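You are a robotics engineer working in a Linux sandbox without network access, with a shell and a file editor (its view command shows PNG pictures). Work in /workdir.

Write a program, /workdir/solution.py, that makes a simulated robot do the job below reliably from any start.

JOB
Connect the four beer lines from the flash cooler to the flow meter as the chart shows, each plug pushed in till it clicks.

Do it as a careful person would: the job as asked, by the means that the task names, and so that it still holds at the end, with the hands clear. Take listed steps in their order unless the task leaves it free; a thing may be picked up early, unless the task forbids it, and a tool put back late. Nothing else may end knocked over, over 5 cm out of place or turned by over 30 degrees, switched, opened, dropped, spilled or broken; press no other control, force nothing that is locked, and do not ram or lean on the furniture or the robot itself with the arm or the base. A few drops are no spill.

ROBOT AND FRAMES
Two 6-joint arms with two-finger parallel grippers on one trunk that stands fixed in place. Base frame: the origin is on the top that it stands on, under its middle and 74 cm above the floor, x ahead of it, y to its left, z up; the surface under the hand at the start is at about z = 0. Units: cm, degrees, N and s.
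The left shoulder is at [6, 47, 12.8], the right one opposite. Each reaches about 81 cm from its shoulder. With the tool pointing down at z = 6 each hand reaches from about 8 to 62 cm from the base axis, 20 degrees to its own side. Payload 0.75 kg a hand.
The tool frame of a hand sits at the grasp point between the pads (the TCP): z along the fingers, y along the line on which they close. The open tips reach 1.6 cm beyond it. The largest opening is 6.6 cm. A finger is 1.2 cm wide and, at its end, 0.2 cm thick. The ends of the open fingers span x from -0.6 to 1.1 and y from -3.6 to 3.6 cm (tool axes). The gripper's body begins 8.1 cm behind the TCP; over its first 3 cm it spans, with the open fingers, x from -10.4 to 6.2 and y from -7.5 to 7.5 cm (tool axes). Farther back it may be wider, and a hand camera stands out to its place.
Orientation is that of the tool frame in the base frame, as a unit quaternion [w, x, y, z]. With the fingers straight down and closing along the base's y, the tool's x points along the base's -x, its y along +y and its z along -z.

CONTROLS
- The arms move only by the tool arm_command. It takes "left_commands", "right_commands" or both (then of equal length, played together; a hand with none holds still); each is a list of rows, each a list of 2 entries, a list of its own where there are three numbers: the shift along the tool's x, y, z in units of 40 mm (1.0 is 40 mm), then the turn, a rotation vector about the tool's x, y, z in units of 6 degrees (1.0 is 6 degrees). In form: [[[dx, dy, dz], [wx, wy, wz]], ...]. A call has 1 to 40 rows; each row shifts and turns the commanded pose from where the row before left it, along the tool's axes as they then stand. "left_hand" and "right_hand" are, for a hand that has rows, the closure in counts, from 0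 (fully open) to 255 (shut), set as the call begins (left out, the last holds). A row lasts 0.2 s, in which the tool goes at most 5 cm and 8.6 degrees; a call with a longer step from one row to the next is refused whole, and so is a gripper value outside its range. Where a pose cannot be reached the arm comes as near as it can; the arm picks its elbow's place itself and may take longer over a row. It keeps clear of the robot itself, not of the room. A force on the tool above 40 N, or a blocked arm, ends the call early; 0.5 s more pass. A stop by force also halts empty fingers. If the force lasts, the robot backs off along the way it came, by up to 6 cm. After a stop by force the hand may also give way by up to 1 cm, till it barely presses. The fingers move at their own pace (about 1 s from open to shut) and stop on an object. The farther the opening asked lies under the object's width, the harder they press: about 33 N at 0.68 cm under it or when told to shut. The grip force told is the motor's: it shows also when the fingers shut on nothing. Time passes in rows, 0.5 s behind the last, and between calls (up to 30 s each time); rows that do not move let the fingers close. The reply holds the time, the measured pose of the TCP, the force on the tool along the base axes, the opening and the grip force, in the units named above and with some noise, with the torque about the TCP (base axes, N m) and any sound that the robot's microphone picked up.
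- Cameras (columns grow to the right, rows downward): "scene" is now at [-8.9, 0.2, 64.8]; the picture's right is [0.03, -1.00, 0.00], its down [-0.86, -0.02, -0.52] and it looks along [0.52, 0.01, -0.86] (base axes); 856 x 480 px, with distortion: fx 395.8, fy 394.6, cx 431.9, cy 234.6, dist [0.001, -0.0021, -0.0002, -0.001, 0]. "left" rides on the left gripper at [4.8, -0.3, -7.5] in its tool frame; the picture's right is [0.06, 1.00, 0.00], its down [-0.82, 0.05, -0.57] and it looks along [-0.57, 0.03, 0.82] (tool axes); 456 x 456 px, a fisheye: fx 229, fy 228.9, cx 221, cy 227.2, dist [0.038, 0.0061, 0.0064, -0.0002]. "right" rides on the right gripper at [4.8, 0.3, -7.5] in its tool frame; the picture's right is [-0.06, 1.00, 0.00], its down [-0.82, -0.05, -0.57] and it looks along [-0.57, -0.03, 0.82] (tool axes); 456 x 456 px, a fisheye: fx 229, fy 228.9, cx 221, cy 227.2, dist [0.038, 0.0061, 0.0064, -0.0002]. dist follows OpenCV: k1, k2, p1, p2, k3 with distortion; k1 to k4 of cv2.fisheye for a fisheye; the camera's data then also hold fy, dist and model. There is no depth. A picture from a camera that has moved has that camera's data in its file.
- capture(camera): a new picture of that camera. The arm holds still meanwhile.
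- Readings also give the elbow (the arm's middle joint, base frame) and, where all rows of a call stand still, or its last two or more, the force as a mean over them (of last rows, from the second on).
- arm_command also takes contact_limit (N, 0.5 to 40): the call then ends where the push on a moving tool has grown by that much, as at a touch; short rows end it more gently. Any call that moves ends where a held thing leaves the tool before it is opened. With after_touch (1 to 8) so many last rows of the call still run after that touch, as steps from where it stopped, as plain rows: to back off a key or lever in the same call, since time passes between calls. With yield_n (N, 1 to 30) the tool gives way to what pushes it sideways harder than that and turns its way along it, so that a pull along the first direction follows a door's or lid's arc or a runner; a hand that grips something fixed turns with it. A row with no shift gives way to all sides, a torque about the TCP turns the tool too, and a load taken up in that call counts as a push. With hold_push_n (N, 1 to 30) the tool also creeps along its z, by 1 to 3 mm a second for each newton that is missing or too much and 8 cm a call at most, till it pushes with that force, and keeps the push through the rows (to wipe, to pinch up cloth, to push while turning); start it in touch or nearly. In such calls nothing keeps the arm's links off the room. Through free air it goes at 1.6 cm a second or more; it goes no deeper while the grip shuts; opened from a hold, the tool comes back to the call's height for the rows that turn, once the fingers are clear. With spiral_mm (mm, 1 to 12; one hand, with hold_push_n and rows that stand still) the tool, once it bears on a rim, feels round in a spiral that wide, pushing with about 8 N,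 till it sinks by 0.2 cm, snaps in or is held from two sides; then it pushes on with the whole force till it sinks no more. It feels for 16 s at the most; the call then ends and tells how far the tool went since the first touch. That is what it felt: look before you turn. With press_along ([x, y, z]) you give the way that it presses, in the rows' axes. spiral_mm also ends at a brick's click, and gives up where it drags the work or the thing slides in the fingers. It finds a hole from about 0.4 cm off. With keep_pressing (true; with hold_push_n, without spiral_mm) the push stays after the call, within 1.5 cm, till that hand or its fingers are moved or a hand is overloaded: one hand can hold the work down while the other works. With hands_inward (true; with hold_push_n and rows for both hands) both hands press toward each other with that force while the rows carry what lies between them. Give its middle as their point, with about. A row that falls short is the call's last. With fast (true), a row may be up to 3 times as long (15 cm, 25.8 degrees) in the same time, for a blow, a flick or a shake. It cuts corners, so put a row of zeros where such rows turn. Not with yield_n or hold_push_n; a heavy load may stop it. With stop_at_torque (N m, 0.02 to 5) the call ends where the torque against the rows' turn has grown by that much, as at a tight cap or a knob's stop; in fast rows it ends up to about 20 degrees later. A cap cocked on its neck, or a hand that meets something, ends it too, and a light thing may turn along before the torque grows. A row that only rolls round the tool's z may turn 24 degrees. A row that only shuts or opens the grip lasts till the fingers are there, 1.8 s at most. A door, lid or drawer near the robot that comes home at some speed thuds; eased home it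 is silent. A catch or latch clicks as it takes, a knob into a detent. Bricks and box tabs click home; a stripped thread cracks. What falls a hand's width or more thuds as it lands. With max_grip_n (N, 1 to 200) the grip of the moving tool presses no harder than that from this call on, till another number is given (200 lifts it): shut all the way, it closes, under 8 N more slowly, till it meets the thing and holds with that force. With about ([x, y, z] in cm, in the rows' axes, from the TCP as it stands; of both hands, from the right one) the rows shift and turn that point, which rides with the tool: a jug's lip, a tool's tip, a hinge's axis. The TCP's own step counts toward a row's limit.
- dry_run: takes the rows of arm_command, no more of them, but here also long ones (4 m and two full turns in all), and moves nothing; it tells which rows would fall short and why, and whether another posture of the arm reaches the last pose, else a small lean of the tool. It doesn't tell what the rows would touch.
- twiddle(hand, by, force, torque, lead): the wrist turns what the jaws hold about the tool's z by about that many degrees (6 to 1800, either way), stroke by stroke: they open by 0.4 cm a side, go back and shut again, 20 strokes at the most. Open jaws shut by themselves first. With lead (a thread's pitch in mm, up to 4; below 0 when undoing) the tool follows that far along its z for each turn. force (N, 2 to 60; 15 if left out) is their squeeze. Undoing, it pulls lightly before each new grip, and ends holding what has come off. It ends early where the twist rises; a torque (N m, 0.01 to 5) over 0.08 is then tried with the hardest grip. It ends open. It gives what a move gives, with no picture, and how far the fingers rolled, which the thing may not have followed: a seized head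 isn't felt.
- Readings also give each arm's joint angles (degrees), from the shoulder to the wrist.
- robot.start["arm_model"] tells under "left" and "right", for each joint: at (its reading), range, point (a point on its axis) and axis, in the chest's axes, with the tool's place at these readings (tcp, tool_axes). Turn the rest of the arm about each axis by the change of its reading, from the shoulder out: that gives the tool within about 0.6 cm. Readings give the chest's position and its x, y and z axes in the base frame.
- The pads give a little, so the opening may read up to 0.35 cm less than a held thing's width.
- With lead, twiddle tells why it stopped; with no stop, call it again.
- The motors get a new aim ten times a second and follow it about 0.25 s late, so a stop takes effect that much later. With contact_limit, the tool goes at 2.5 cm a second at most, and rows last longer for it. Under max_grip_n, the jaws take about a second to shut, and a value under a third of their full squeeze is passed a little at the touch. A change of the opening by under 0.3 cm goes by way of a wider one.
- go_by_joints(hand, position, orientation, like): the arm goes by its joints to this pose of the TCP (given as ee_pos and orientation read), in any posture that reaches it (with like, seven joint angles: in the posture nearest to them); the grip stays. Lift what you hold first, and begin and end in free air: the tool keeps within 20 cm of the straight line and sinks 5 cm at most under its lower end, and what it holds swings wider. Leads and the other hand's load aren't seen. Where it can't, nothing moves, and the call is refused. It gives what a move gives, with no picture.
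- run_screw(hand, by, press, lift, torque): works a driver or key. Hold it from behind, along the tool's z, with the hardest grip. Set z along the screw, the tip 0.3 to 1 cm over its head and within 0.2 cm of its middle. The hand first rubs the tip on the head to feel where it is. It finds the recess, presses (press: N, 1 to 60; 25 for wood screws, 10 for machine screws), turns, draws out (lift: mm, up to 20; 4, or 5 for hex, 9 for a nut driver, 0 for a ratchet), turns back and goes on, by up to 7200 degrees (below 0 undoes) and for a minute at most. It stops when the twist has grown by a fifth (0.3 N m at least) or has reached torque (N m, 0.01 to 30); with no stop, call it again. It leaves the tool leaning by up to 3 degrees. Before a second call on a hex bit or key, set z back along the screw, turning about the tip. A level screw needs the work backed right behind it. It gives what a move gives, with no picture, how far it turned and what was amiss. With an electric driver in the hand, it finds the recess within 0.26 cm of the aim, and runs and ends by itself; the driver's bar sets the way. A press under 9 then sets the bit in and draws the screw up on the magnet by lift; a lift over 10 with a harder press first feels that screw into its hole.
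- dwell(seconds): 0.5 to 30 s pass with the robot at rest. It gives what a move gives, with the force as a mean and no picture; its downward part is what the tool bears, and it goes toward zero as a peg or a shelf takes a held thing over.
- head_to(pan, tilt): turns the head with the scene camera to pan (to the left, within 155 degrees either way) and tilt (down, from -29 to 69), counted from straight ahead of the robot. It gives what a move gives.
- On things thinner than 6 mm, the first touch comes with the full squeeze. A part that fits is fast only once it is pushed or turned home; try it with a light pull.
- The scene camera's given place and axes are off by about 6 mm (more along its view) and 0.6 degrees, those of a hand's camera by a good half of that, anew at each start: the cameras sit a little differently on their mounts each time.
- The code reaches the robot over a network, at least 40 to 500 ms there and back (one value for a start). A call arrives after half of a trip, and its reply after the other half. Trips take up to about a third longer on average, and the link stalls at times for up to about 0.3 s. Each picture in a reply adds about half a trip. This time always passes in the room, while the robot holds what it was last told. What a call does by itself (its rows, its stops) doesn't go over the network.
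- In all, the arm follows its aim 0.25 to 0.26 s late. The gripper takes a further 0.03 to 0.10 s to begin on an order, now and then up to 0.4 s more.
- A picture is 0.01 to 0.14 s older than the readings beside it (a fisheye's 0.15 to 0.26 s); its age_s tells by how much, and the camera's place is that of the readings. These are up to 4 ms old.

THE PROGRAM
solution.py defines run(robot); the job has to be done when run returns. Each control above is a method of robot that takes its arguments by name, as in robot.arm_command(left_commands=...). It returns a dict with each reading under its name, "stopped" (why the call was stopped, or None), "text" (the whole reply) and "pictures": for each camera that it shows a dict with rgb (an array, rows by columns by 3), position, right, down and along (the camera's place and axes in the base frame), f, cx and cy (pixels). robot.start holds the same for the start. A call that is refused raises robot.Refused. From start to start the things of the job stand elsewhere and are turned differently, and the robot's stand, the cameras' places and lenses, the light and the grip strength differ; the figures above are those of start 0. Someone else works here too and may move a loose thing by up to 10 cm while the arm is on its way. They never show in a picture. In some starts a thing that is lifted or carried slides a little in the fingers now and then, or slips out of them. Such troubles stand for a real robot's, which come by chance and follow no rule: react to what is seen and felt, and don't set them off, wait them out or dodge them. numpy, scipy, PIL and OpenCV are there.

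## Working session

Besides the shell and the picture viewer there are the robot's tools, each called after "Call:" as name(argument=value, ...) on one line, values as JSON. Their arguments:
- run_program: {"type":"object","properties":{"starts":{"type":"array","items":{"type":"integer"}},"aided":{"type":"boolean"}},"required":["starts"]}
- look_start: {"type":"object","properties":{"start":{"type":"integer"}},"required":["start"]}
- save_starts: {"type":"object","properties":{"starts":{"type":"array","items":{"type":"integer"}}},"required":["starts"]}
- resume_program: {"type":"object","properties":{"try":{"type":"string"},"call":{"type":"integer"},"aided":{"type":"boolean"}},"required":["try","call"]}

Start 0 reads:
clock: 0.0
left_ee_pos: [34.95, 31.54, 29.29]
left_orientation: [-0.008, 0.001, 1.0, 0.004]
left_contact_force: [0.0, -0.1, -0.7]
left_moment: [0.03, 0.03, 0.01]
left_width: 6.59
left_grasp_force: 0.1
left_joint angles: [28.1, -4.0, 0.0, 82.3, 0.0, 102.9, 27.9]
left_elbow: [9.5, 45.21, 43.26]
right_ee_pos: [28.51, -4.07, 28.73]
right_orientation: [-0.004, -0.004, 1.0, -0.007]
right_contact_force: [-0.1, 0.8, -0.2]
right_moment: [0.01, 0.01, 0.04]
right_width: 6.58
right_grasp_force: 0.1
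right_joint angles: [62.3, 40.9, 0.0, 14.4, 0.1, 125.7, 61.8]
right_elbow: [17.18, -25.56, 31.63]
chest position: [0.01, -0.01, 12.8]
chest axes: [[1.0, 0.0, 0.0], [0.0, 1.0, 0.0], [0.0, 0.0, 1.0]]
head pan, tilt: [1.6, 58.8]
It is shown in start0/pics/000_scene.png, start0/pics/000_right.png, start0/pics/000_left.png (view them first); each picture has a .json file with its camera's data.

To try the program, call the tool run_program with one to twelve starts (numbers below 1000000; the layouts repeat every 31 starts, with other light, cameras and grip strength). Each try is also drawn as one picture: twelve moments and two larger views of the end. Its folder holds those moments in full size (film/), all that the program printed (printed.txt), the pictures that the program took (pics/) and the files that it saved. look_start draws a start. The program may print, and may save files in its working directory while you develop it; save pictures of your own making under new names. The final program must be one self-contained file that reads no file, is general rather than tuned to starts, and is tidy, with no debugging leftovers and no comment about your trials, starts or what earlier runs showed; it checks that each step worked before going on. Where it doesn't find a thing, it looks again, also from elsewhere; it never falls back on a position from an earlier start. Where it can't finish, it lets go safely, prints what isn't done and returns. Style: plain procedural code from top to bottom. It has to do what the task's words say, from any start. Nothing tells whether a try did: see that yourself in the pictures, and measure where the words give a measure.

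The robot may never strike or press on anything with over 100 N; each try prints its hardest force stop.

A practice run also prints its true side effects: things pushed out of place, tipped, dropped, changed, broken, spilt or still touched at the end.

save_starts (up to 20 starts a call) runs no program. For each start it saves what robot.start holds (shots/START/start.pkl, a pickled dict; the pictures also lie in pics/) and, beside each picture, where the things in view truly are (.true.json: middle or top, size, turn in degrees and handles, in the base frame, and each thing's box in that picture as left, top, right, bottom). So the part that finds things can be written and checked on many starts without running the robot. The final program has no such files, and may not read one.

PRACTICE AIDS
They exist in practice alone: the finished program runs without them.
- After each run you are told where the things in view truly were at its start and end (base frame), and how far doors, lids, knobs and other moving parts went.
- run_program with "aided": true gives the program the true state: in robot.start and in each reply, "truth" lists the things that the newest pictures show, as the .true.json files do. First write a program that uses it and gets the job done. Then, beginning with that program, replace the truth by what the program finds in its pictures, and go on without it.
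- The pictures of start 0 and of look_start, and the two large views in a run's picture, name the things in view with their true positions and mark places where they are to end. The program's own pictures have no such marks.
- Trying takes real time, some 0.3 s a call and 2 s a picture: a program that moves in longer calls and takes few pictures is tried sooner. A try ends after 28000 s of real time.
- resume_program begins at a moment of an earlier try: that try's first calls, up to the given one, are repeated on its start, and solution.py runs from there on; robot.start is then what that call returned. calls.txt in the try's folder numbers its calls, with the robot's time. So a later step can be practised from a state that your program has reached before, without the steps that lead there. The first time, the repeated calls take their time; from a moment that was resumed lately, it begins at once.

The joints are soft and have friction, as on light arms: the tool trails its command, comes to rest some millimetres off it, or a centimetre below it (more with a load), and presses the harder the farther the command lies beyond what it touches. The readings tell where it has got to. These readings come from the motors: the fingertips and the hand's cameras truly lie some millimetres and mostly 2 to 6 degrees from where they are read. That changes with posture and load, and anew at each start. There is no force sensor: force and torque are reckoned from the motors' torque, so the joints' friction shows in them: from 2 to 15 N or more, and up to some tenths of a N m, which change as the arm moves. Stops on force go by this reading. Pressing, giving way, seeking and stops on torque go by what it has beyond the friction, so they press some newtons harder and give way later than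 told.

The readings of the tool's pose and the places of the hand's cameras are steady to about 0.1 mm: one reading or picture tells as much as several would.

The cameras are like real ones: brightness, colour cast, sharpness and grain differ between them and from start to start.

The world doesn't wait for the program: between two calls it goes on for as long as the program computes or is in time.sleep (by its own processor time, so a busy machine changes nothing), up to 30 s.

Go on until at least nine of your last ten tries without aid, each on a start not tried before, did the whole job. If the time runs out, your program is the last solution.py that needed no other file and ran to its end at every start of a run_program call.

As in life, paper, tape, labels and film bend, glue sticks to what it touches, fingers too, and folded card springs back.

```bash
cd /workdir; ls -laR . | head -60; cat start0/pics/*.json; nproc; free -g; python3 -c "import cv2, scipy, numpy; print(cv2.__version__, scipy.__version__, numpy.__version__)"; pip list 2>/dev/null
```

```text
.:
total 16
drwxr-xr-x  4 agent agent 4096 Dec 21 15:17 .
drwxr-xr-x 22 root  root  4096 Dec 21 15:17 ..
drwxr-xr-x  2 agent agent 4096 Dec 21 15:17 pics
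drwxr-xr-x  3 agent agent 4096 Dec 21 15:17 start0

./pics:
total 8
drwxr-xr-x 2 agent agent 4096 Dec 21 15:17 .
drwxr-xr-x 4 agent agent 4096 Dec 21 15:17 ..

./start0:
total 12
drwxr-xr-x 3 agent agent 4096 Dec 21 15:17 .
drwxr-xr-x 4 agent agent 4096 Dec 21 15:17 ..
drwxr-xr-x 2 agent agent 4096 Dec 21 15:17 pics

./start0/pics:
total 1092
drwxr-xr-x 2 agent agent   4096 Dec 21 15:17 .
drwxr-xr-x 3 agent agent   4096 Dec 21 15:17 ..
-rw-r--r-- 1 agent agent    268 Jan  1  1970 000_left.json
-rw-r--r-- 1 agent agent 262090 Jan  1  1970 000_left.png
-rw-r--r-- 1 agent agent    270 Jan  1  1970 000_right.json
-rw-r--r-- 1 agent agent 283435 Jan  1  1970 000_right.png
-rw-r--r-- 1 agent agent    269 Jan  1  1970 000_scene.json
-rw-r--r-- 1 agent agent 548329 Jan  1  1970 000_scene.png
{"position": [30.24, 31.23, 36.82], "right": [-0.0573, 0.9983, 0.0086], "down": [0.826, 0.0426, 0.5621], "along": [0.5608, 0.0393, -0.827], "f": 229.0, "cx": 221.0, "cy": 227.2, "fy": 228.9, "dist": [0.038, 0.0061, 0.0064, -0.0002], "model": "fisheye", "age_s": 0.217}{"position": [23.77, -3.75, 36.18], "right": [0.052, 0.9986, -0.0145], "down": [0.8213, -0.0345, 0.5694], "along": [0.568, -0.0414, -0.8219], "f": 229.0, "cx": 221.0, "cy": 227.2, "fy": 228.9, "dist": [0.038, 0.0061, 0.0064, -0.0002], "model": "fisheye", "age_s": 0.209}{"position": [-8.9, 0.2, 64.8], "right": [0.0279, -0.9996, 0.0], "down": [-0.8552, -0.0239, -0.5177], "along": [0.5175, 0.0144, -0.8556], "f": 395.8, "cx": 431.9, "cy": 234.6, "fy": 394.6, "dist": [0.001, -0.0021, -0.0002, -0.001, 0], "model": "radial", "age_s": 0.098}2
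               total        used        free      shared  buff/cache   available
Mem:               3           0           3           0           0           3
Swap:              0           0           0
4.12.0 1.16.1 2.3.5
```

View /workdir/start0/pics/000_scene.png

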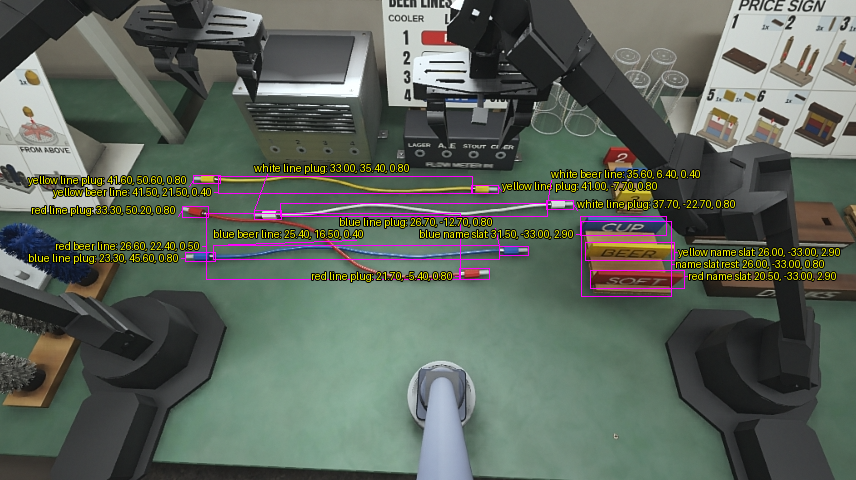

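View /workdir/start0/pics/000_right.png

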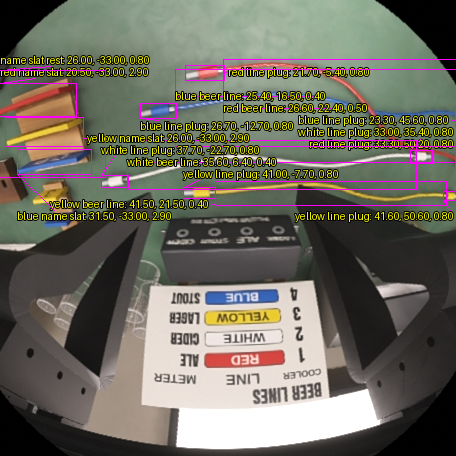

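View /workdir/start0/pics/000_left.png

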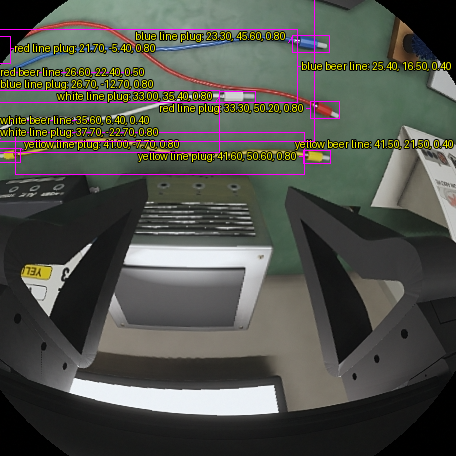

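Call:
save_starts(starts=[0,1,2,3,4,5,6,7,8,9,10,11,12,13,14,15,16,17,18,19])

```text
shots/0: start.pkl, pics/000_scene.true.json, pics/000_right.true.json, pics/000_left.true.json
shots/1: start.pkl, pics/000_scene.true.json, pics/000_right.true.json, pics/000_left.true.json
shots/2: start.pkl, 
shots/3: start.pkl, pics/000_scene.true.json, pics/000_right.true.json, pics/000_left.true.json
shots/4: start.pkl, pics/000_scene.true.json, pics/000_right.true.json, pics/000_left.true.json
shots/5: start.pkl, pics/000_scene.true.json, pics/000_right.true.json, pics/000_left.true.json
shots/6: start.pkl, 
shots/7: start.pkl, pics/000_scene.true.json, pics/000_right.true.json, pics/000_left.true.json
shots/8: start.pkl, pics/000_scene.true.json, pics/000_right.true.json, pics/000_left.true.json
shots/9: start.pkl, pics/000_scene.true.json, pics/000_right.true.json, pics/000_left.true.json
shots/10: start.pkl, pics/000_scene.true.json, pics/000_right.true.json, pics/000_left.true.json
shots/11: start.pkl, pics/000_scene.true.json, pics/000_right.true.json, pics/000_left.true.json
shots/12: start.pkl, pics/000_scene.true.json, pics/000_right.true.json, pics/000_left.true.json
shots/13: start.pkl, pics/000_scene.true.json, pics/000_right.true.json, pics/000_left.true.json
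shots/14: start.pkl, 
shots/15: start.pkl, pics/000_scene.true.json, pics/000_right.true.json, pics/000_left.true.json
shots/16: start.pkl, pics/000_scene.true.json, pics/000_right.true.json, pics/000_left.true.json
shots/17: start.pkl, pics/000_scene.true.json, pics/000_right.true.json, pics/000_left.true.json
shots/18: start.pkl, pics/000_scene.true.json, pics/000_right.true.json, pics/000_left.true.json
shots/19: start.pkl, pics/000_scene.true.json, pics/000_right.true.json, pics/000_left.true.json
```

Call:
look_start(start=1)

```text
clock: 0.0
left_ee_pos: [28.25, 30.93, 32.47]
left_orientation: [-0.008, 0.001, 1.0, 0.006]
left_contact_force: [0.4, 0.3, 0.2]
left_moment: [0.02, 0.03, -0.04]
left_width: 6.6
left_grasp_force: 0.1
left_joint angles: [35.8, -12.7, 0.0, 85.1, 0.0, 108.7, 35.7]
left_elbow: [5.34, 47.35, 43.26]
right_ee_pos: [30.03, -47.0, 32.44]
right_orientation: [-0.008, 0.001, 1.0, -0.001]
right_contact_force: [-0.2, 0.5, -0.4]
right_moment: [-0.01, 0.0, 0.0]
right_width: 6.59
right_grasp_force: 0.0
right_joint angles: [0.1, -19.1, 0.0, 90.9, -0.1, 109.0, 0.2]
right_elbow: [1.88, -46.74, 42.9]
chest position: [0.01, -0.03, 12.81]
chest axes: [[1.0, 0.0, 0.0], [0.0, 1.0, 0.0], [0.0, 0.0, 1.0]]
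head pan, tilt: [25.2, 58.4]
pictures: runs/002_start1/pics/000_scene.png, runs/002_start1/pics/000_right.png, runs/002_start1/pics/000_left.png
```

```bash
cd /workdir; ls shots/0 shots/0/pics shots/2 shots/2/pics; cat shots/0/pics/000_scene.true.json; echo; cat shots/0/pics/000_right.true.json; echo; python3 -c "
import pickle
s=pickle.load(open('shots/0/start.pkl','rb'))
for k,v in s.items():
    if k=='pictures':
        for c,p in v.items(): print(c,{a:(b if a!='rgb' else b.shape) for a,b in p.items()})
    else: print(k,repr(v))
"
```

```text
shots/0:
pics
start.pkl

shots/0/pics:
000_left.json
000_left.png
000_left.true.json
000_right.json
000_right.png
000_right.true.json
000_scene.json
000_scene.png
000_scene.true.json

shots/2:
pics
start.pkl

shots/2/pics:
000_left.json
000_left.png
000_right.json
000_right.png
000_scene.json
000_scene.png
{"time_s": 0.0, "things": [{"name": "yellow beer line", "centre": [41.5, 21.5, 0.4], "corners": [[41.0, -5.3, 0.8], [41.0, -5.3, 0.8], [41.6, 48.1, 0.8], [41.6, 48.1, 0.8]], "top_z": 0.8, "box": [218, 176, 472, 193]}, {"name": "yellow line plug", "centre": [41.6, 50.6, 0.8], "size": [1.6, 1.6, 5.3], "yaw": 12.0, "tilt": 90, "foot_top_z": [0.0, 1.6], "box": [193, 175, 220, 183]}, {"name": "yellow line plug", "centre": [41.0, -7.7, 0.8], "size": [1.6, 1.6, 5.3], "yaw": 10.0, "tilt": 90, "foot_top_z": [0.0, 1.6], "box": [471, 185, 498, 193]}, {"name": "red beer line", "centre": [26.6, 22.4, 0.5], "corners": [[21.4, -2.9, 0.8], [21.4, -2.9, 0.8], [32.8, 47.8, 0.8], [32.8, 47.8, 0.8]], "top_z": 0.9, "box": [206, 213, 460, 279]}, {"name": "red line plug", "centre": [33.3, 50.2, 0.8], "size": [1.6, 1.6, 5.3], "yaw": -176.0, "tilt": 90, "foot_top_z": [0.0, 1.6], "box": [182, 206, 208, 217]}, {"name": "red line plug", "centre": [21.7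, -5.4, 0.8], "size": [1.6, 1.6, 5.3], "yaw": -177.0, "tilt": 90, "foot_top_z": [0.0, 1.6], "box": [459, 268, 489, 279]}, {"name": "blue beer line", "centre": [25.4, 16.5, 0.4], "corners": [[23.4, 43.1, 0.8], [26.5, -10.3, 0.8], [26.5, -10.3, 0.8], [23.4, 43.1, 0.8]], "top_z": 0.8, "box": [213, 245, 499, 259]}, {"name": "blue line plug", "centre": [23.3, 45.6, 0.8], "size": [1.6, 1.6, 5.3], "yaw": 24.0, "tilt": 90, "foot_top_z": [0.0, 1.6], "box": [185, 252, 215, 261]}, {"name": "blue line plug", "centre": [26.7, -12.7, 0.8], "size": [1.6, 1.6, 5.3], "yaw": 31.0, "tilt": 90, "foot_top_z": [0.0, 1.6], "box": [499, 246, 528, 255]}, {"name": "white beer line", "centre": [35.6, 6.4, 0.4], "corners": [[33.2, 33.0, 0.8], [37.5, -20.3, 0.8], [37.5, -20.3, 0.8], [33.2, 33.0, 0.8]], "top_z": 0.8, "box": [280, 203, 547, 216]}, {"name": "white line plug", "centre": [33.0, 35.4, 0.8], "size": [1.6, 1.6, 5.3], "yaw": 32.0, "tilt": 90, "foot_top_z": [0.0, 1.6], "box": [254, 210, 281, 219]}, {"name": "white line plug", "centre": [37.7, -22.7, 0.8], "size": [1.6, 1.6, 5.3], "yaw": 23.0, "tilt": 90, "foot_top_z": [0.0, 1.6], "box": [546, 200, 573, 209]}, {"name": "yellow name slat", "centre": [26.0, -33.0, 2.9], "size": [14.1, 0.8, 4.6], "yaw": -90.0, "tilt": 0, "foot_top_z": [0.6, 5.2], "box": [585, 242, 674, 260]}, {"name": "blue name slat", "centre": [31.5, -33.0, 2.9], "size": [14.1, 0.8, 4.6], "yaw": -90.0, "tilt": 0, "foot_top_z": [0.6, 5.2], "box": [580, 216, 666, 235]}, {"name": "red name slat", "centre": [20.5, -33.0, 2.9], "size": [14.1, 0.8, 4.6], "yaw": -90.0, "tilt": 0, "foot_top_z": [0.6, 5.2], "box": [590, 270, 684, 288]}, {"name": "name slat rest", "centre": [26.0, -33.0, 0.8], "size": [12.9, 14.4, 1.6], "yaw": -90.0, "tilt": 0, "foot_top_z": [0.0, 1.6], "box": [581, 221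, 671, 296]}]}
{"time_s": 0.0, "things": [{"name": "yellow beer line", "centre": [41.5, 21.5, 0.4], "corners": [[41.0, -5.3, 0.8], [41.0, -5.3, 0.8], [41.6, 48.1, 0.8], [41.6, 48.1, 0.8]], "top_z": 0.8, "box": [215, 181, 446, 205]}, {"name": "yellow line plug", "centre": [41.6, 50.6, 0.8], "size": [1.6, 1.6, 5.3], "yaw": 12.0, "tilt": 90, "foot_top_z": [0.0, 1.6], "box": [443, 191, 458, 200]}, {"name": "yellow line plug", "centre": [41.0, -7.7, 0.8], "size": [1.6, 1.6, 5.3], "yaw": 10.0, "tilt": 90, "foot_top_z": [0.0, 1.6], "box": [183, 187, 215, 198]}, {"name": "red beer line", "centre": [26.6, 22.4, 0.5], "corners": [[21.4, -2.9, 0.8], [21.4, -2.9, 0.8], [32.8, 47.8, 0.8], [32.8, 47.8, 0.8]], "top_z": 0.9, "box": [223, 59, 459, 162]}, {"name": "red line plug", "centre": [33.3, 50.2, 0.8], "size": [1.6, 1.6, 5.3], "yaw": -176.0, "tilt": 90, "foot_top_z": [0.0, 1.6], "box": [455, 157, 470, 170]}, {"name": "red line plug", "centre": [21.7, -5.4, 0.8], "size": [1.6, 1.6, 5.3], "yaw": -177.0, "tilt": 90, "foot_top_z": [0.0, 1.6], "box": [185, 65, 224, 80]}, {"name": "blue beer line", "centre": [25.4, 16.5, 0.4], "corners": [[23.4, 43.1, 0.8], [26.5, -10.3, 0.8], [26.5, -10.3, 0.8], [23.4, 43.1, 0.8]], "top_z": 0.8, "box": [175, 69, 465, 146]}, {"name": "blue line plug", "centre": [23.3, 45.6, 0.8], "size": [1.6, 1.6, 5.3], "yaw": 24.0, "tilt": 90, "foot_top_z": [0.0, 1.6], "box": [455, 108, 476, 126]}, {"name": "blue line plug", "centre": [26.7, -12.7, 0.8], "size": [1.6, 1.6, 5.3], "yaw": 31.0, "tilt": 90, "foot_top_z": [0.0, 1.6], "box": [140, 103, 176, 118]}, {"name": "white beer line", "centre": [35.6, 6.4, 0.4], "corners": [[33.2, 33.0, 0.8], [37.5, -20.3, 0.8], [37.5, -20.3, 0.8], [33.2, 33.0, 0.8]], "top_z": 0.8, "box": [127, 140, 416, 189]}, {"name": "white line plug",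 "centre": [33.0, 35.4, 0.8], "size": [1.6, 1.6, 5.3], "yaw": 32.0, "tilt": 90, "foot_top_z": [0.0, 1.6], "box": [410, 150, 432, 163]}, {"name": "white line plug", "centre": [37.7, -22.7, 0.8], "size": [1.6, 1.6, 5.3], "yaw": 23.0, "tilt": 90, "foot_top_z": [0.0, 1.6], "box": [101, 175, 128, 187]}, {"name": "yellow name slat", "centre": [26.0, -33.0, 2.9], "size": [14.1, 0.8, 4.6], "yaw": -90.0, "tilt": 0, "foot_top_z": [0.6, 5.2], "box": [5, 117, 83, 146]}, {"name": "blue name slat", "centre": [31.5, -33.0, 2.9], "size": [14.1, 0.8, 4.6], "yaw": -90.0, "tilt": 0, "foot_top_z": [0.6, 5.2], "box": [17, 149, 91, 174]}, {"name": "red name slat", "centre": [20.5, -33.0, 2.9], "size": [14.1, 0.8, 4.6], "yaw": -90.0, "tilt": 0, "foot_top_z": [0.6, 5.2], "box": [-5, 83, 76, 116]}, {"name": "name slat rest", "centre": [26.0, -33.0, 0.8], "size": [12.9, 14.4, 1.6], "yaw": -90.0, "tilt": 0, "foot_top_z": [0.0, 1.6], "box": [-3, 70, 105, 177]}]}
stopped None
text 'clock: 0.0\nleft_ee_pos: [34.95, 31.54, 29.29]\nleft_orientation: [-0.008, 0.001, 1.0, 0.004]\nleft_contact_force: [0.0, -0.1, -0.7]\nleft_moment: [0.03, 0.03, 0.01]\nleft_width: 6.59\nleft_grasp_force: 0.1\nleft_joint angles: [28.1, -4.0, 0.0, 82.3, 0.0, 102.9, 27.9]\nleft_elbow: [9.5, 45.21, 43.26]\nright_ee_pos: [28.51, -4.07, 28.73]\nright_orientation: [-0.004, -0.004, 1.0, -0.007]\nright_contact_force: [-0.1, 0.8, -0.2]\nright_moment: [0.01, 0.01, 0.04]\nright_width: 6.58\nright_grasp_force: 0.1\nright_joint angles: [62.3, 40.9, 0.0, 14.4, 0.1, 125.7, 61.8]\nright_elbow: [17.18, -25.56, 31.63]\nchest position: [0.01, -0.01, 12.8]\nchest axes: [[1.0, 0.0, 0.0], [0.0, 1.0, 0.0], [0.0, 0.0, 1.0]]\nhead pan, tilt: [1.6, 58.8]'
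clock 0.0
left_ee_pos [34.95, 31.54, 29.29]
left_orientation [-0.008, 0.001, 1.0, 0.004]
left_contact_force [0.0, -0.1, -0.7]
left_moment [0.03, 0.03, 0.01]
left_width 6.59
left_grasp_force 0.1
left_joint angles [28.1, -4.0, 0.0, 82.3, 0.0, 102.9, 27.9]
left_elbow [9.5, 45.21, 43.26]
right_ee_pos [28.51, -4.07, 28.73]
right_orientation [-0.004, -0.004, 1.0, -0.007]
right_contact_force [-0.1, 0.8, -0.2]
right_moment [0.01, 0.01, 0.04]
right_width 6.58
right_grasp_force 0.1
right_joint angles [62.3, 40.9, 0.0, 14.4, 0.1, 125.7, 61.8]
right_elbow [17.18, -25.56, 31.63]
chest position [0.01, -0.01, 12.8]
chest axes [[1.0, 0.0, 0.0], [0.0, 1.0, 0.0], [0.0, 0.0, 1.0]]
head pan, tilt [1.6, 58.8]
scene {'position': array([-8.9,  0.2, 64.8]), 'right': array([ 0.0279, -0.9996,  0.    ]), 'down': array([-0.8552, -0.0239, -0.5177]), 'along': array([ 0.5175,  0.0144, -0.8556]), 'f': 395.8, 'cx': 431.9, 'cy': 234.6, 'fy': 394.6, 'dist': array([ 0.001 , -0.0021, -0.0002, -0.001 ,  0.    ]), 'model': 'radial', 'age_s': 0.098, 'rgb': (480, 856, 3)}
right {'position': array([23.77, -3.75, 36.18]), 'right': array([ 0.052 ,  0.9986, -0.0145]), 'down': array([ 0.8213, -0.0345,  0.5694]), 'along': array([ 0.568 , -0.0414, -0.8219]), 'f': 229.0, 'cx': 221.0, 'cy': 227.2, 'fy': 228.9, 'dist': array([ 0.038 ,  0.0061,  0.0064, -0.0002]), 'model': 'fisheye', 'age_s': 0.209, 'rgb': (456, 456, 3)}
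left {'position': array([30.24, 31.23, 36.82]), 'right': array([-0.0573,  0.9983,  0.0086]), 'down': array([0.826 , 0.0426, 0.5621]), 'along': array([ 0.5608,  0.0393, -0.827 ]), 'f': 229.0, 'cx': 221.0, 'cy': 227.2, 'fy': 228.9, 'dist': array([ 0.038 ,  0.0061,  0.0064, -0.0002]), 'model': 'fisheye', 'age_s': 0.217, 'rgb': (456, 456, 3)}
arm_model {'left': {'at': [28.09, -4.03, 0.0, 82.26, 0.04, 102.85, 27.94], 'range': [[-175.0, 175.0], [-104.0, 70.0], [0.0, 0.0], [2.0, 178.0], [-175.0, 175.0], [-105.0, 126.0], [-175.0, 175.0]], 'point': [[6.0, 47.0, -4.8], [6.0, 47.0, 0.0], [6.0, 47.0, 0.0], [9.38, 45.2, 30.35], [26.65, 35.98, 34.43], [35.29, 31.37, 36.47], [35.11, 31.46, 26.0]], 'axis': [[0.0, 0.0, -1.0], [0.4708, 0.8822, 0.0], [0.0, 0.0, 0.0], [0.4708, 0.8822, 0.0], [-0.8637, 0.4609, -0.204], [0.471, 0.8822, -0.0006], [0.017, -0.0083, 0.9998]], 'slides': [False, False, False, False, False, False, False], 'tcp': [34.96, 31.53, 16.5], 'tool_axes': [[-0.9999, 0.0019, 0.0162], [0.002, 1.0, 0.0083], [-0.0162, 0.0083, -0.9998]]}, 'right': {'at': [62.29, 40.87, 0.0, 14.37, 0.08, 125.67, 61.81], 'range': [[-175.0, 175.0], [-104.0, 70.0], [0.0, 0.0], [2.0, 178.0], [-175.0, 175.0], [-105.0, 126.0], [-175.0, 175.0]], 'point': [[6.0, -47.0, -4.8], [6.0, -47.0, 0.0], [6.0, -47.0, 0.0], [17.22, -25.64, 18.79], [24.86, -11.09, 30.2], [28.68, -3.82, 35.9], [28.59, -3.96, 25.43]], 'axis': [[0.0, 0.0, 1.0], [-0.8853, 0.465, 0.0], [0.0, 0.0, 0.0], [-0.8853, 0.465, 0.0], [0.382, 0.7273, 0.5702], [-0.8857, 0.4642, 0.0012], [-0.0084, -0.0134, -0.9999]], 'slides': [False, False, False, False, False, False, False], 'tcp': [28.52, -4.08, 15.93], 'tool_axes': [[-0.9999, -0.0084, 0.0077], [-0.0086, 0.9999, -0.0134], [-0.0076, -0.0134, -0.9999]]}}
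```

View /workdir/runs/002_start1/pics/000_scene.png

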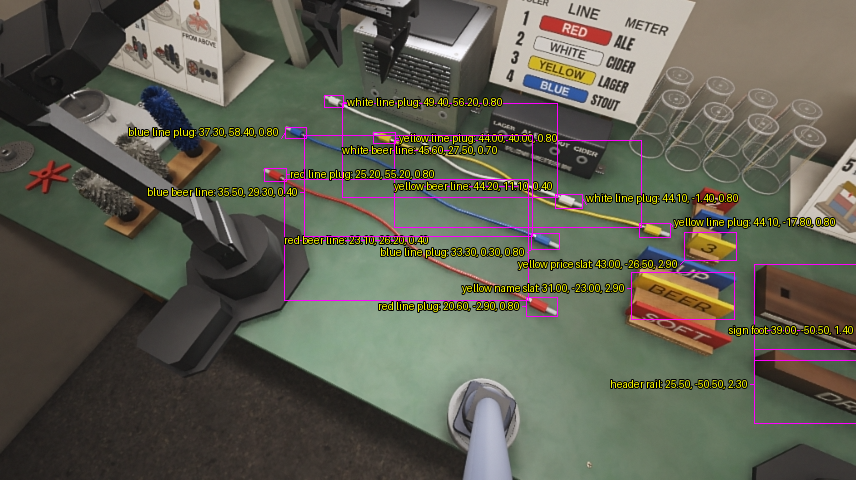

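Call:
save_starts(starts=[20,21,22,23,24,25,26,27,28,29,30])

```text
shots/20: start.pkl, pics/000_scene.true.json, pics/000_right.true.json, pics/000_left.true.json
shots/21: start.pkl, 
shots/22: start.pkl, pics/000_scene.true.json, pics/000_right.true.json, pics/000_left.true.json
shots/23: start.pkl, pics/000_scene.true.json, pics/000_right.true.json, pics/000_left.true.json
shots/24: start.pkl, 
shots/25: start.pkl, pics/000_scene.true.json, pics/000_right.true.json, pics/000_left.true.json
shots/26: start.pkl, pics/000_scene.true.json, pics/000_right.true.json, pics/000_left.true.json
shots/27: start.pkl, pics/000_scene.true.json, pics/000_right.true.json, pics/000_left.true.json
shots/28: start.pkl, 
shots/29: start.pkl, pics/000_scene.true.json, pics/000_right.true.json, pics/000_left.true.json
shots/30: start.pkl, pics/000_scene.true.json, pics/000_right.true.json, pics/000_left.true.json
```

```bash
cd /workdir; mkdir -p dev; cat > dev/mont.py <<'E'
import pickle, numpy as np, cv2
S=[pickle.load(open(f'shots/{i}/start.pkl','rb')) for i in range(31)]
for k in range(0,31,6):
    ims=[]
    for i in range(k,k+6):
        if i<31:
            im=S[i]['pictures']['scene']['rgb'][:,:,::-1].copy()
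            im=cv2.resize(im,(856,480))
            cv2.putText(im,str(i),(10,30),0,1,(0,255,255),2)
        else: im=np.zeros((480,856,3),np.uint8)
        ims.append(im)
    cv2.imwrite(f'dev/m{k//6}.png',np.vstack([np.hstack(ims[j:j+2]) for j in (0,2,4)]))
for i,s in enumerate(S):
    print(i,s['left_ee_pos'],s['right_ee_pos'],s['head pan, tilt'],s['pictures']['scene']['position'],s['pictures']['scene']['f'],s['pictures']['scene']['rgb'].shape,s['pictures']['left']['f'],s['pictures']['left']['rgb'].shape, s['chest position'])
E
python3 dev/mont.py
```

```text
0 [34.95, 31.54, 29.29] [28.51, -4.07, 28.73] [1.6, 58.8] [-8.9  0.2 64.8] 395.8 (480, 856, 3) 229.0 (456, 456, 3) [0.01, -0.01, 12.8]
1 [28.25, 30.93, 32.47] [30.03, -47.0, 32.44] [25.2, 58.4] [-9.52  3.05 64.85] 403.0 (480, 856, 3) 229.0 (456, 456, 3) [0.01, -0.03, 12.81]
2 [35.32, 30.84, 25.14] [34.53, -6.82, 24.83] [0.8, 57.0] [-8.68  0.1  65.03] 349.8 (480, 856, 3) 229.0 (456, 456, 3) [-0.01, 0.01, 12.81]
3 [30.59, 17.74, 25.04] [33.31, -11.64, 24.93] [5.0, 49.9] [-7.95  0.71 65.98] 389.6 (480, 856, 3) 229.0 (456, 456, 3) [-0.0, -0.0, 12.81]
4 [38.07, 34.54, 25.15] [30.01, -47.0, 32.42] [18.0, 54.5] [-8.78  2.35 65.35] 335.7 (480, 856, 3) 229.0 (456, 456, 3) [0.0, -0.01, 12.79]
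5 [29.92, 29.31, 33.29] [30.03, -46.98, 32.39] [21.9, 48.5] [-8.37  3.06 66.17] 327.1 (480, 856, 3) 229.0 (456, 456, 3) [-0.01, -0.0, 12.8]
6 [29.48, 19.66, 30.32] [34.68, -5.94, 24.84] [-0.2, 45.5] [-7.100e+00 -3.000e-02  6.623e+01] 311.2 (480, 856, 3) 229.0 (456, 456, 3) [-0.01, -0.0, 12.82]
7 [30.23, 36.78, 27.96] [30.04, -46.99, 32.4] [20.5, 60.2] [-9.51  2.42 64.63] 303.6 (480, 856, 3) 229.0 (456, 456, 3) [-0.01, 0.01, 12.8]
8 [33.29, 30.27, 25.11] [28.55, -3.43, 24.9] [11.4, 49.3] [-8.01  1.61 66.06] 329.7 (480, 856, 3) 229.0 (456, 456, 3) [0.0, -0.01, 12.79]
9 [32.15, 26.84, 28.39] [34.81, -5.29, 24.9] [20.2, 56.7] [-9.11  2.53 65.06] 361.2 (480, 856, 3) 229.0 (456, 456, 3) [-0.01, -0.0, 12.79]
10 [29.12, 20.15, 31.31] [34.62, -6.75, 24.87] [9.9, 49.4] [-7.98  1.4  66.06] 316.0 (480, 856, 3) 229.0 (456, 456, 3) [0.01, 0.0, 12.8]
11 [29.67, 29.59, 31.41] [30.05, -46.99, 32.39] [19.9, 47.3] [-8.16  2.85 66.36] 348.1 (480, 856, 3) 229.0 (456, 456, 3) [-0.0, 0.01, 12.79]
12 [31.46, 16.14, 25.0] [34.39, -7.81, 24.87] [12.8, 60.1] [-9.24  1.53 64.63] 412.4 (480, 856, 3) 229.0 (456, 456, 3) [0.0, 0.01, 12.82]
13 [34.83, 38.99, 25.15] [28.56, -3.34, 24.85] [6.5, 46.9] [-7.68  0.95 66.41] 324.4 (480, 856, 3) 229.0 (456, 456, 3) [-0.01, 0.0, 12.8]
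14 [40.19, 37.89, 25.07] [34.83, -5.4, 24.79] [4.3, 59.3] [-8.94  0.54 64.67] 379.7 (480, 856, 3) 229.0 (456, 456, 3) [0.01, 0.02, 12.8]
15 [33.62, 29.11, 30.0] [28.45, -3.92, 24.89] [10.0, 58.5] [-8.97  1.24 64.83] 337.3 (480, 856, 3) 229.0 (456, 456, 3) [-0.01, 0.01, 12.81]
16 [33.36, 25.35, 27.97] [28.5, -3.93, 24.84] [16.7, 64.4] [-9.86  1.84 64.09] 309.8 (480, 856, 3) 229.0 (456, 456, 3) [0.0, -0.01, 12.79]
17 [30.34, 28.89, 31.92] [28.59, -3.1, 24.88] [8.4, 55.1] [-8.54  1.1  65.27] 382.0 (480, 856, 3) 229.0 (456, 456, 3) [-0.01, 0.0, 12.79]
18 [31.5, 31.26, 25.19] [28.62, -2.4, 24.85] [28.8, 59.9] [-9.89  3.36 64.66] 337.5 (480, 856, 3) 229.0 (456, 456, 3) [-0.01, 0.01, 12.79]
19 [34.42, 23.82, 25.12] [28.34, -5.42, 28.86] [2.8, 53.6] [-8.3   0.38 65.47] 356.4 (480, 856, 3) 229.0 (456, 456, 3) [0.0, 0.01, 12.81]
20 [35.02, 34.93, 28.38] [28.6, -3.31, 24.86] [29.3, 65.8] [-10.59   3.03  63.98] 406.1 (480, 856, 3) 229.0 (456, 456, 3) [-0.01, -0.01, 12.79]
21 [39.15, 33.23, 25.11] [34.89, -5.04, 24.88] [7.9, 56.9] [-8.73  1.01 65.04] 403.7 (480, 856, 3) 229.0 (456, 456, 3) [-0.01, 0.02, 12.81]
22 [30.69, 28.54, 33.86] [28.67, -2.18, 24.82] [6.4, 57.9] [-8.84  0.8  64.9 ] 365.6 (480, 856, 3) 229.0 (456, 456, 3) [-0.0, -0.0, 12.79]
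23 [36.43, 34.13, 25.11] [28.43, -3.92, 24.87] [26.6, 54.4] [-9.19  3.4  65.36] 324.0 (480, 856, 3) 229.0 (456, 456, 3) [0.01, -0.01, 12.78]
24 [42.01, 39.55, 25.06] [34.82, -5.05, 24.89] [7.9, 61.5] [-9.3   0.93 64.47] 343.6 (480, 856, 3) 229.0 (456, 456, 3) [0.01, -0.03, 12.79]
25 [29.33, 19.85, 28.44] [28.7, -1.63, 24.83] [13.7, 64.6] [-9.8   1.51 64.11] 364.9 (480, 856, 3) 229.0 (456, 456, 3) [0.01, -0.0, 12.8]
26 [29.87, 19.09, 30.77] [28.56, -2.57, 24.86] [4.3, 56.0] [-8.59  0.56 65.15] 328.6 (480, 856, 3) 229.0 (456, 456, 3) [-0.01, 0.0, 12.81]
27 [30.86, 17.32, 28.71] [32.82, -12.92, 24.92] [2.4, 58.2] [-8.83  0.3  64.87] 313.5 (480, 856, 3) 229.0 (456, 456, 3) [-0.0, -0.0, 12.79]
28 [37.51, 34.8, 25.11] [34.78, -5.51, 24.89] [6.5, 58.0] [-8.85  0.82 64.89] 376.6 (480, 856, 3) 229.0 (456, 456, 3) [0.02, 0.0, 12.79]
29 [29.38, 29.89, 34.47] [30.03, -47.01, 32.42] [32.3, 58.1] [-9.92  3.84 64.89] 371.0 (480, 856, 3) 229.0 (456, 456, 3) [0.01, -0.0, 12.8]
30 [42.9, 42.27, 25.04] [30.05, -46.97, 32.4] [14.2, 53.7] [-8.54  1.88 65.46] 412.4 (480, 856, 3) 229.0 (456, 456, 3) [0.01, -0.02, 12.81]
```

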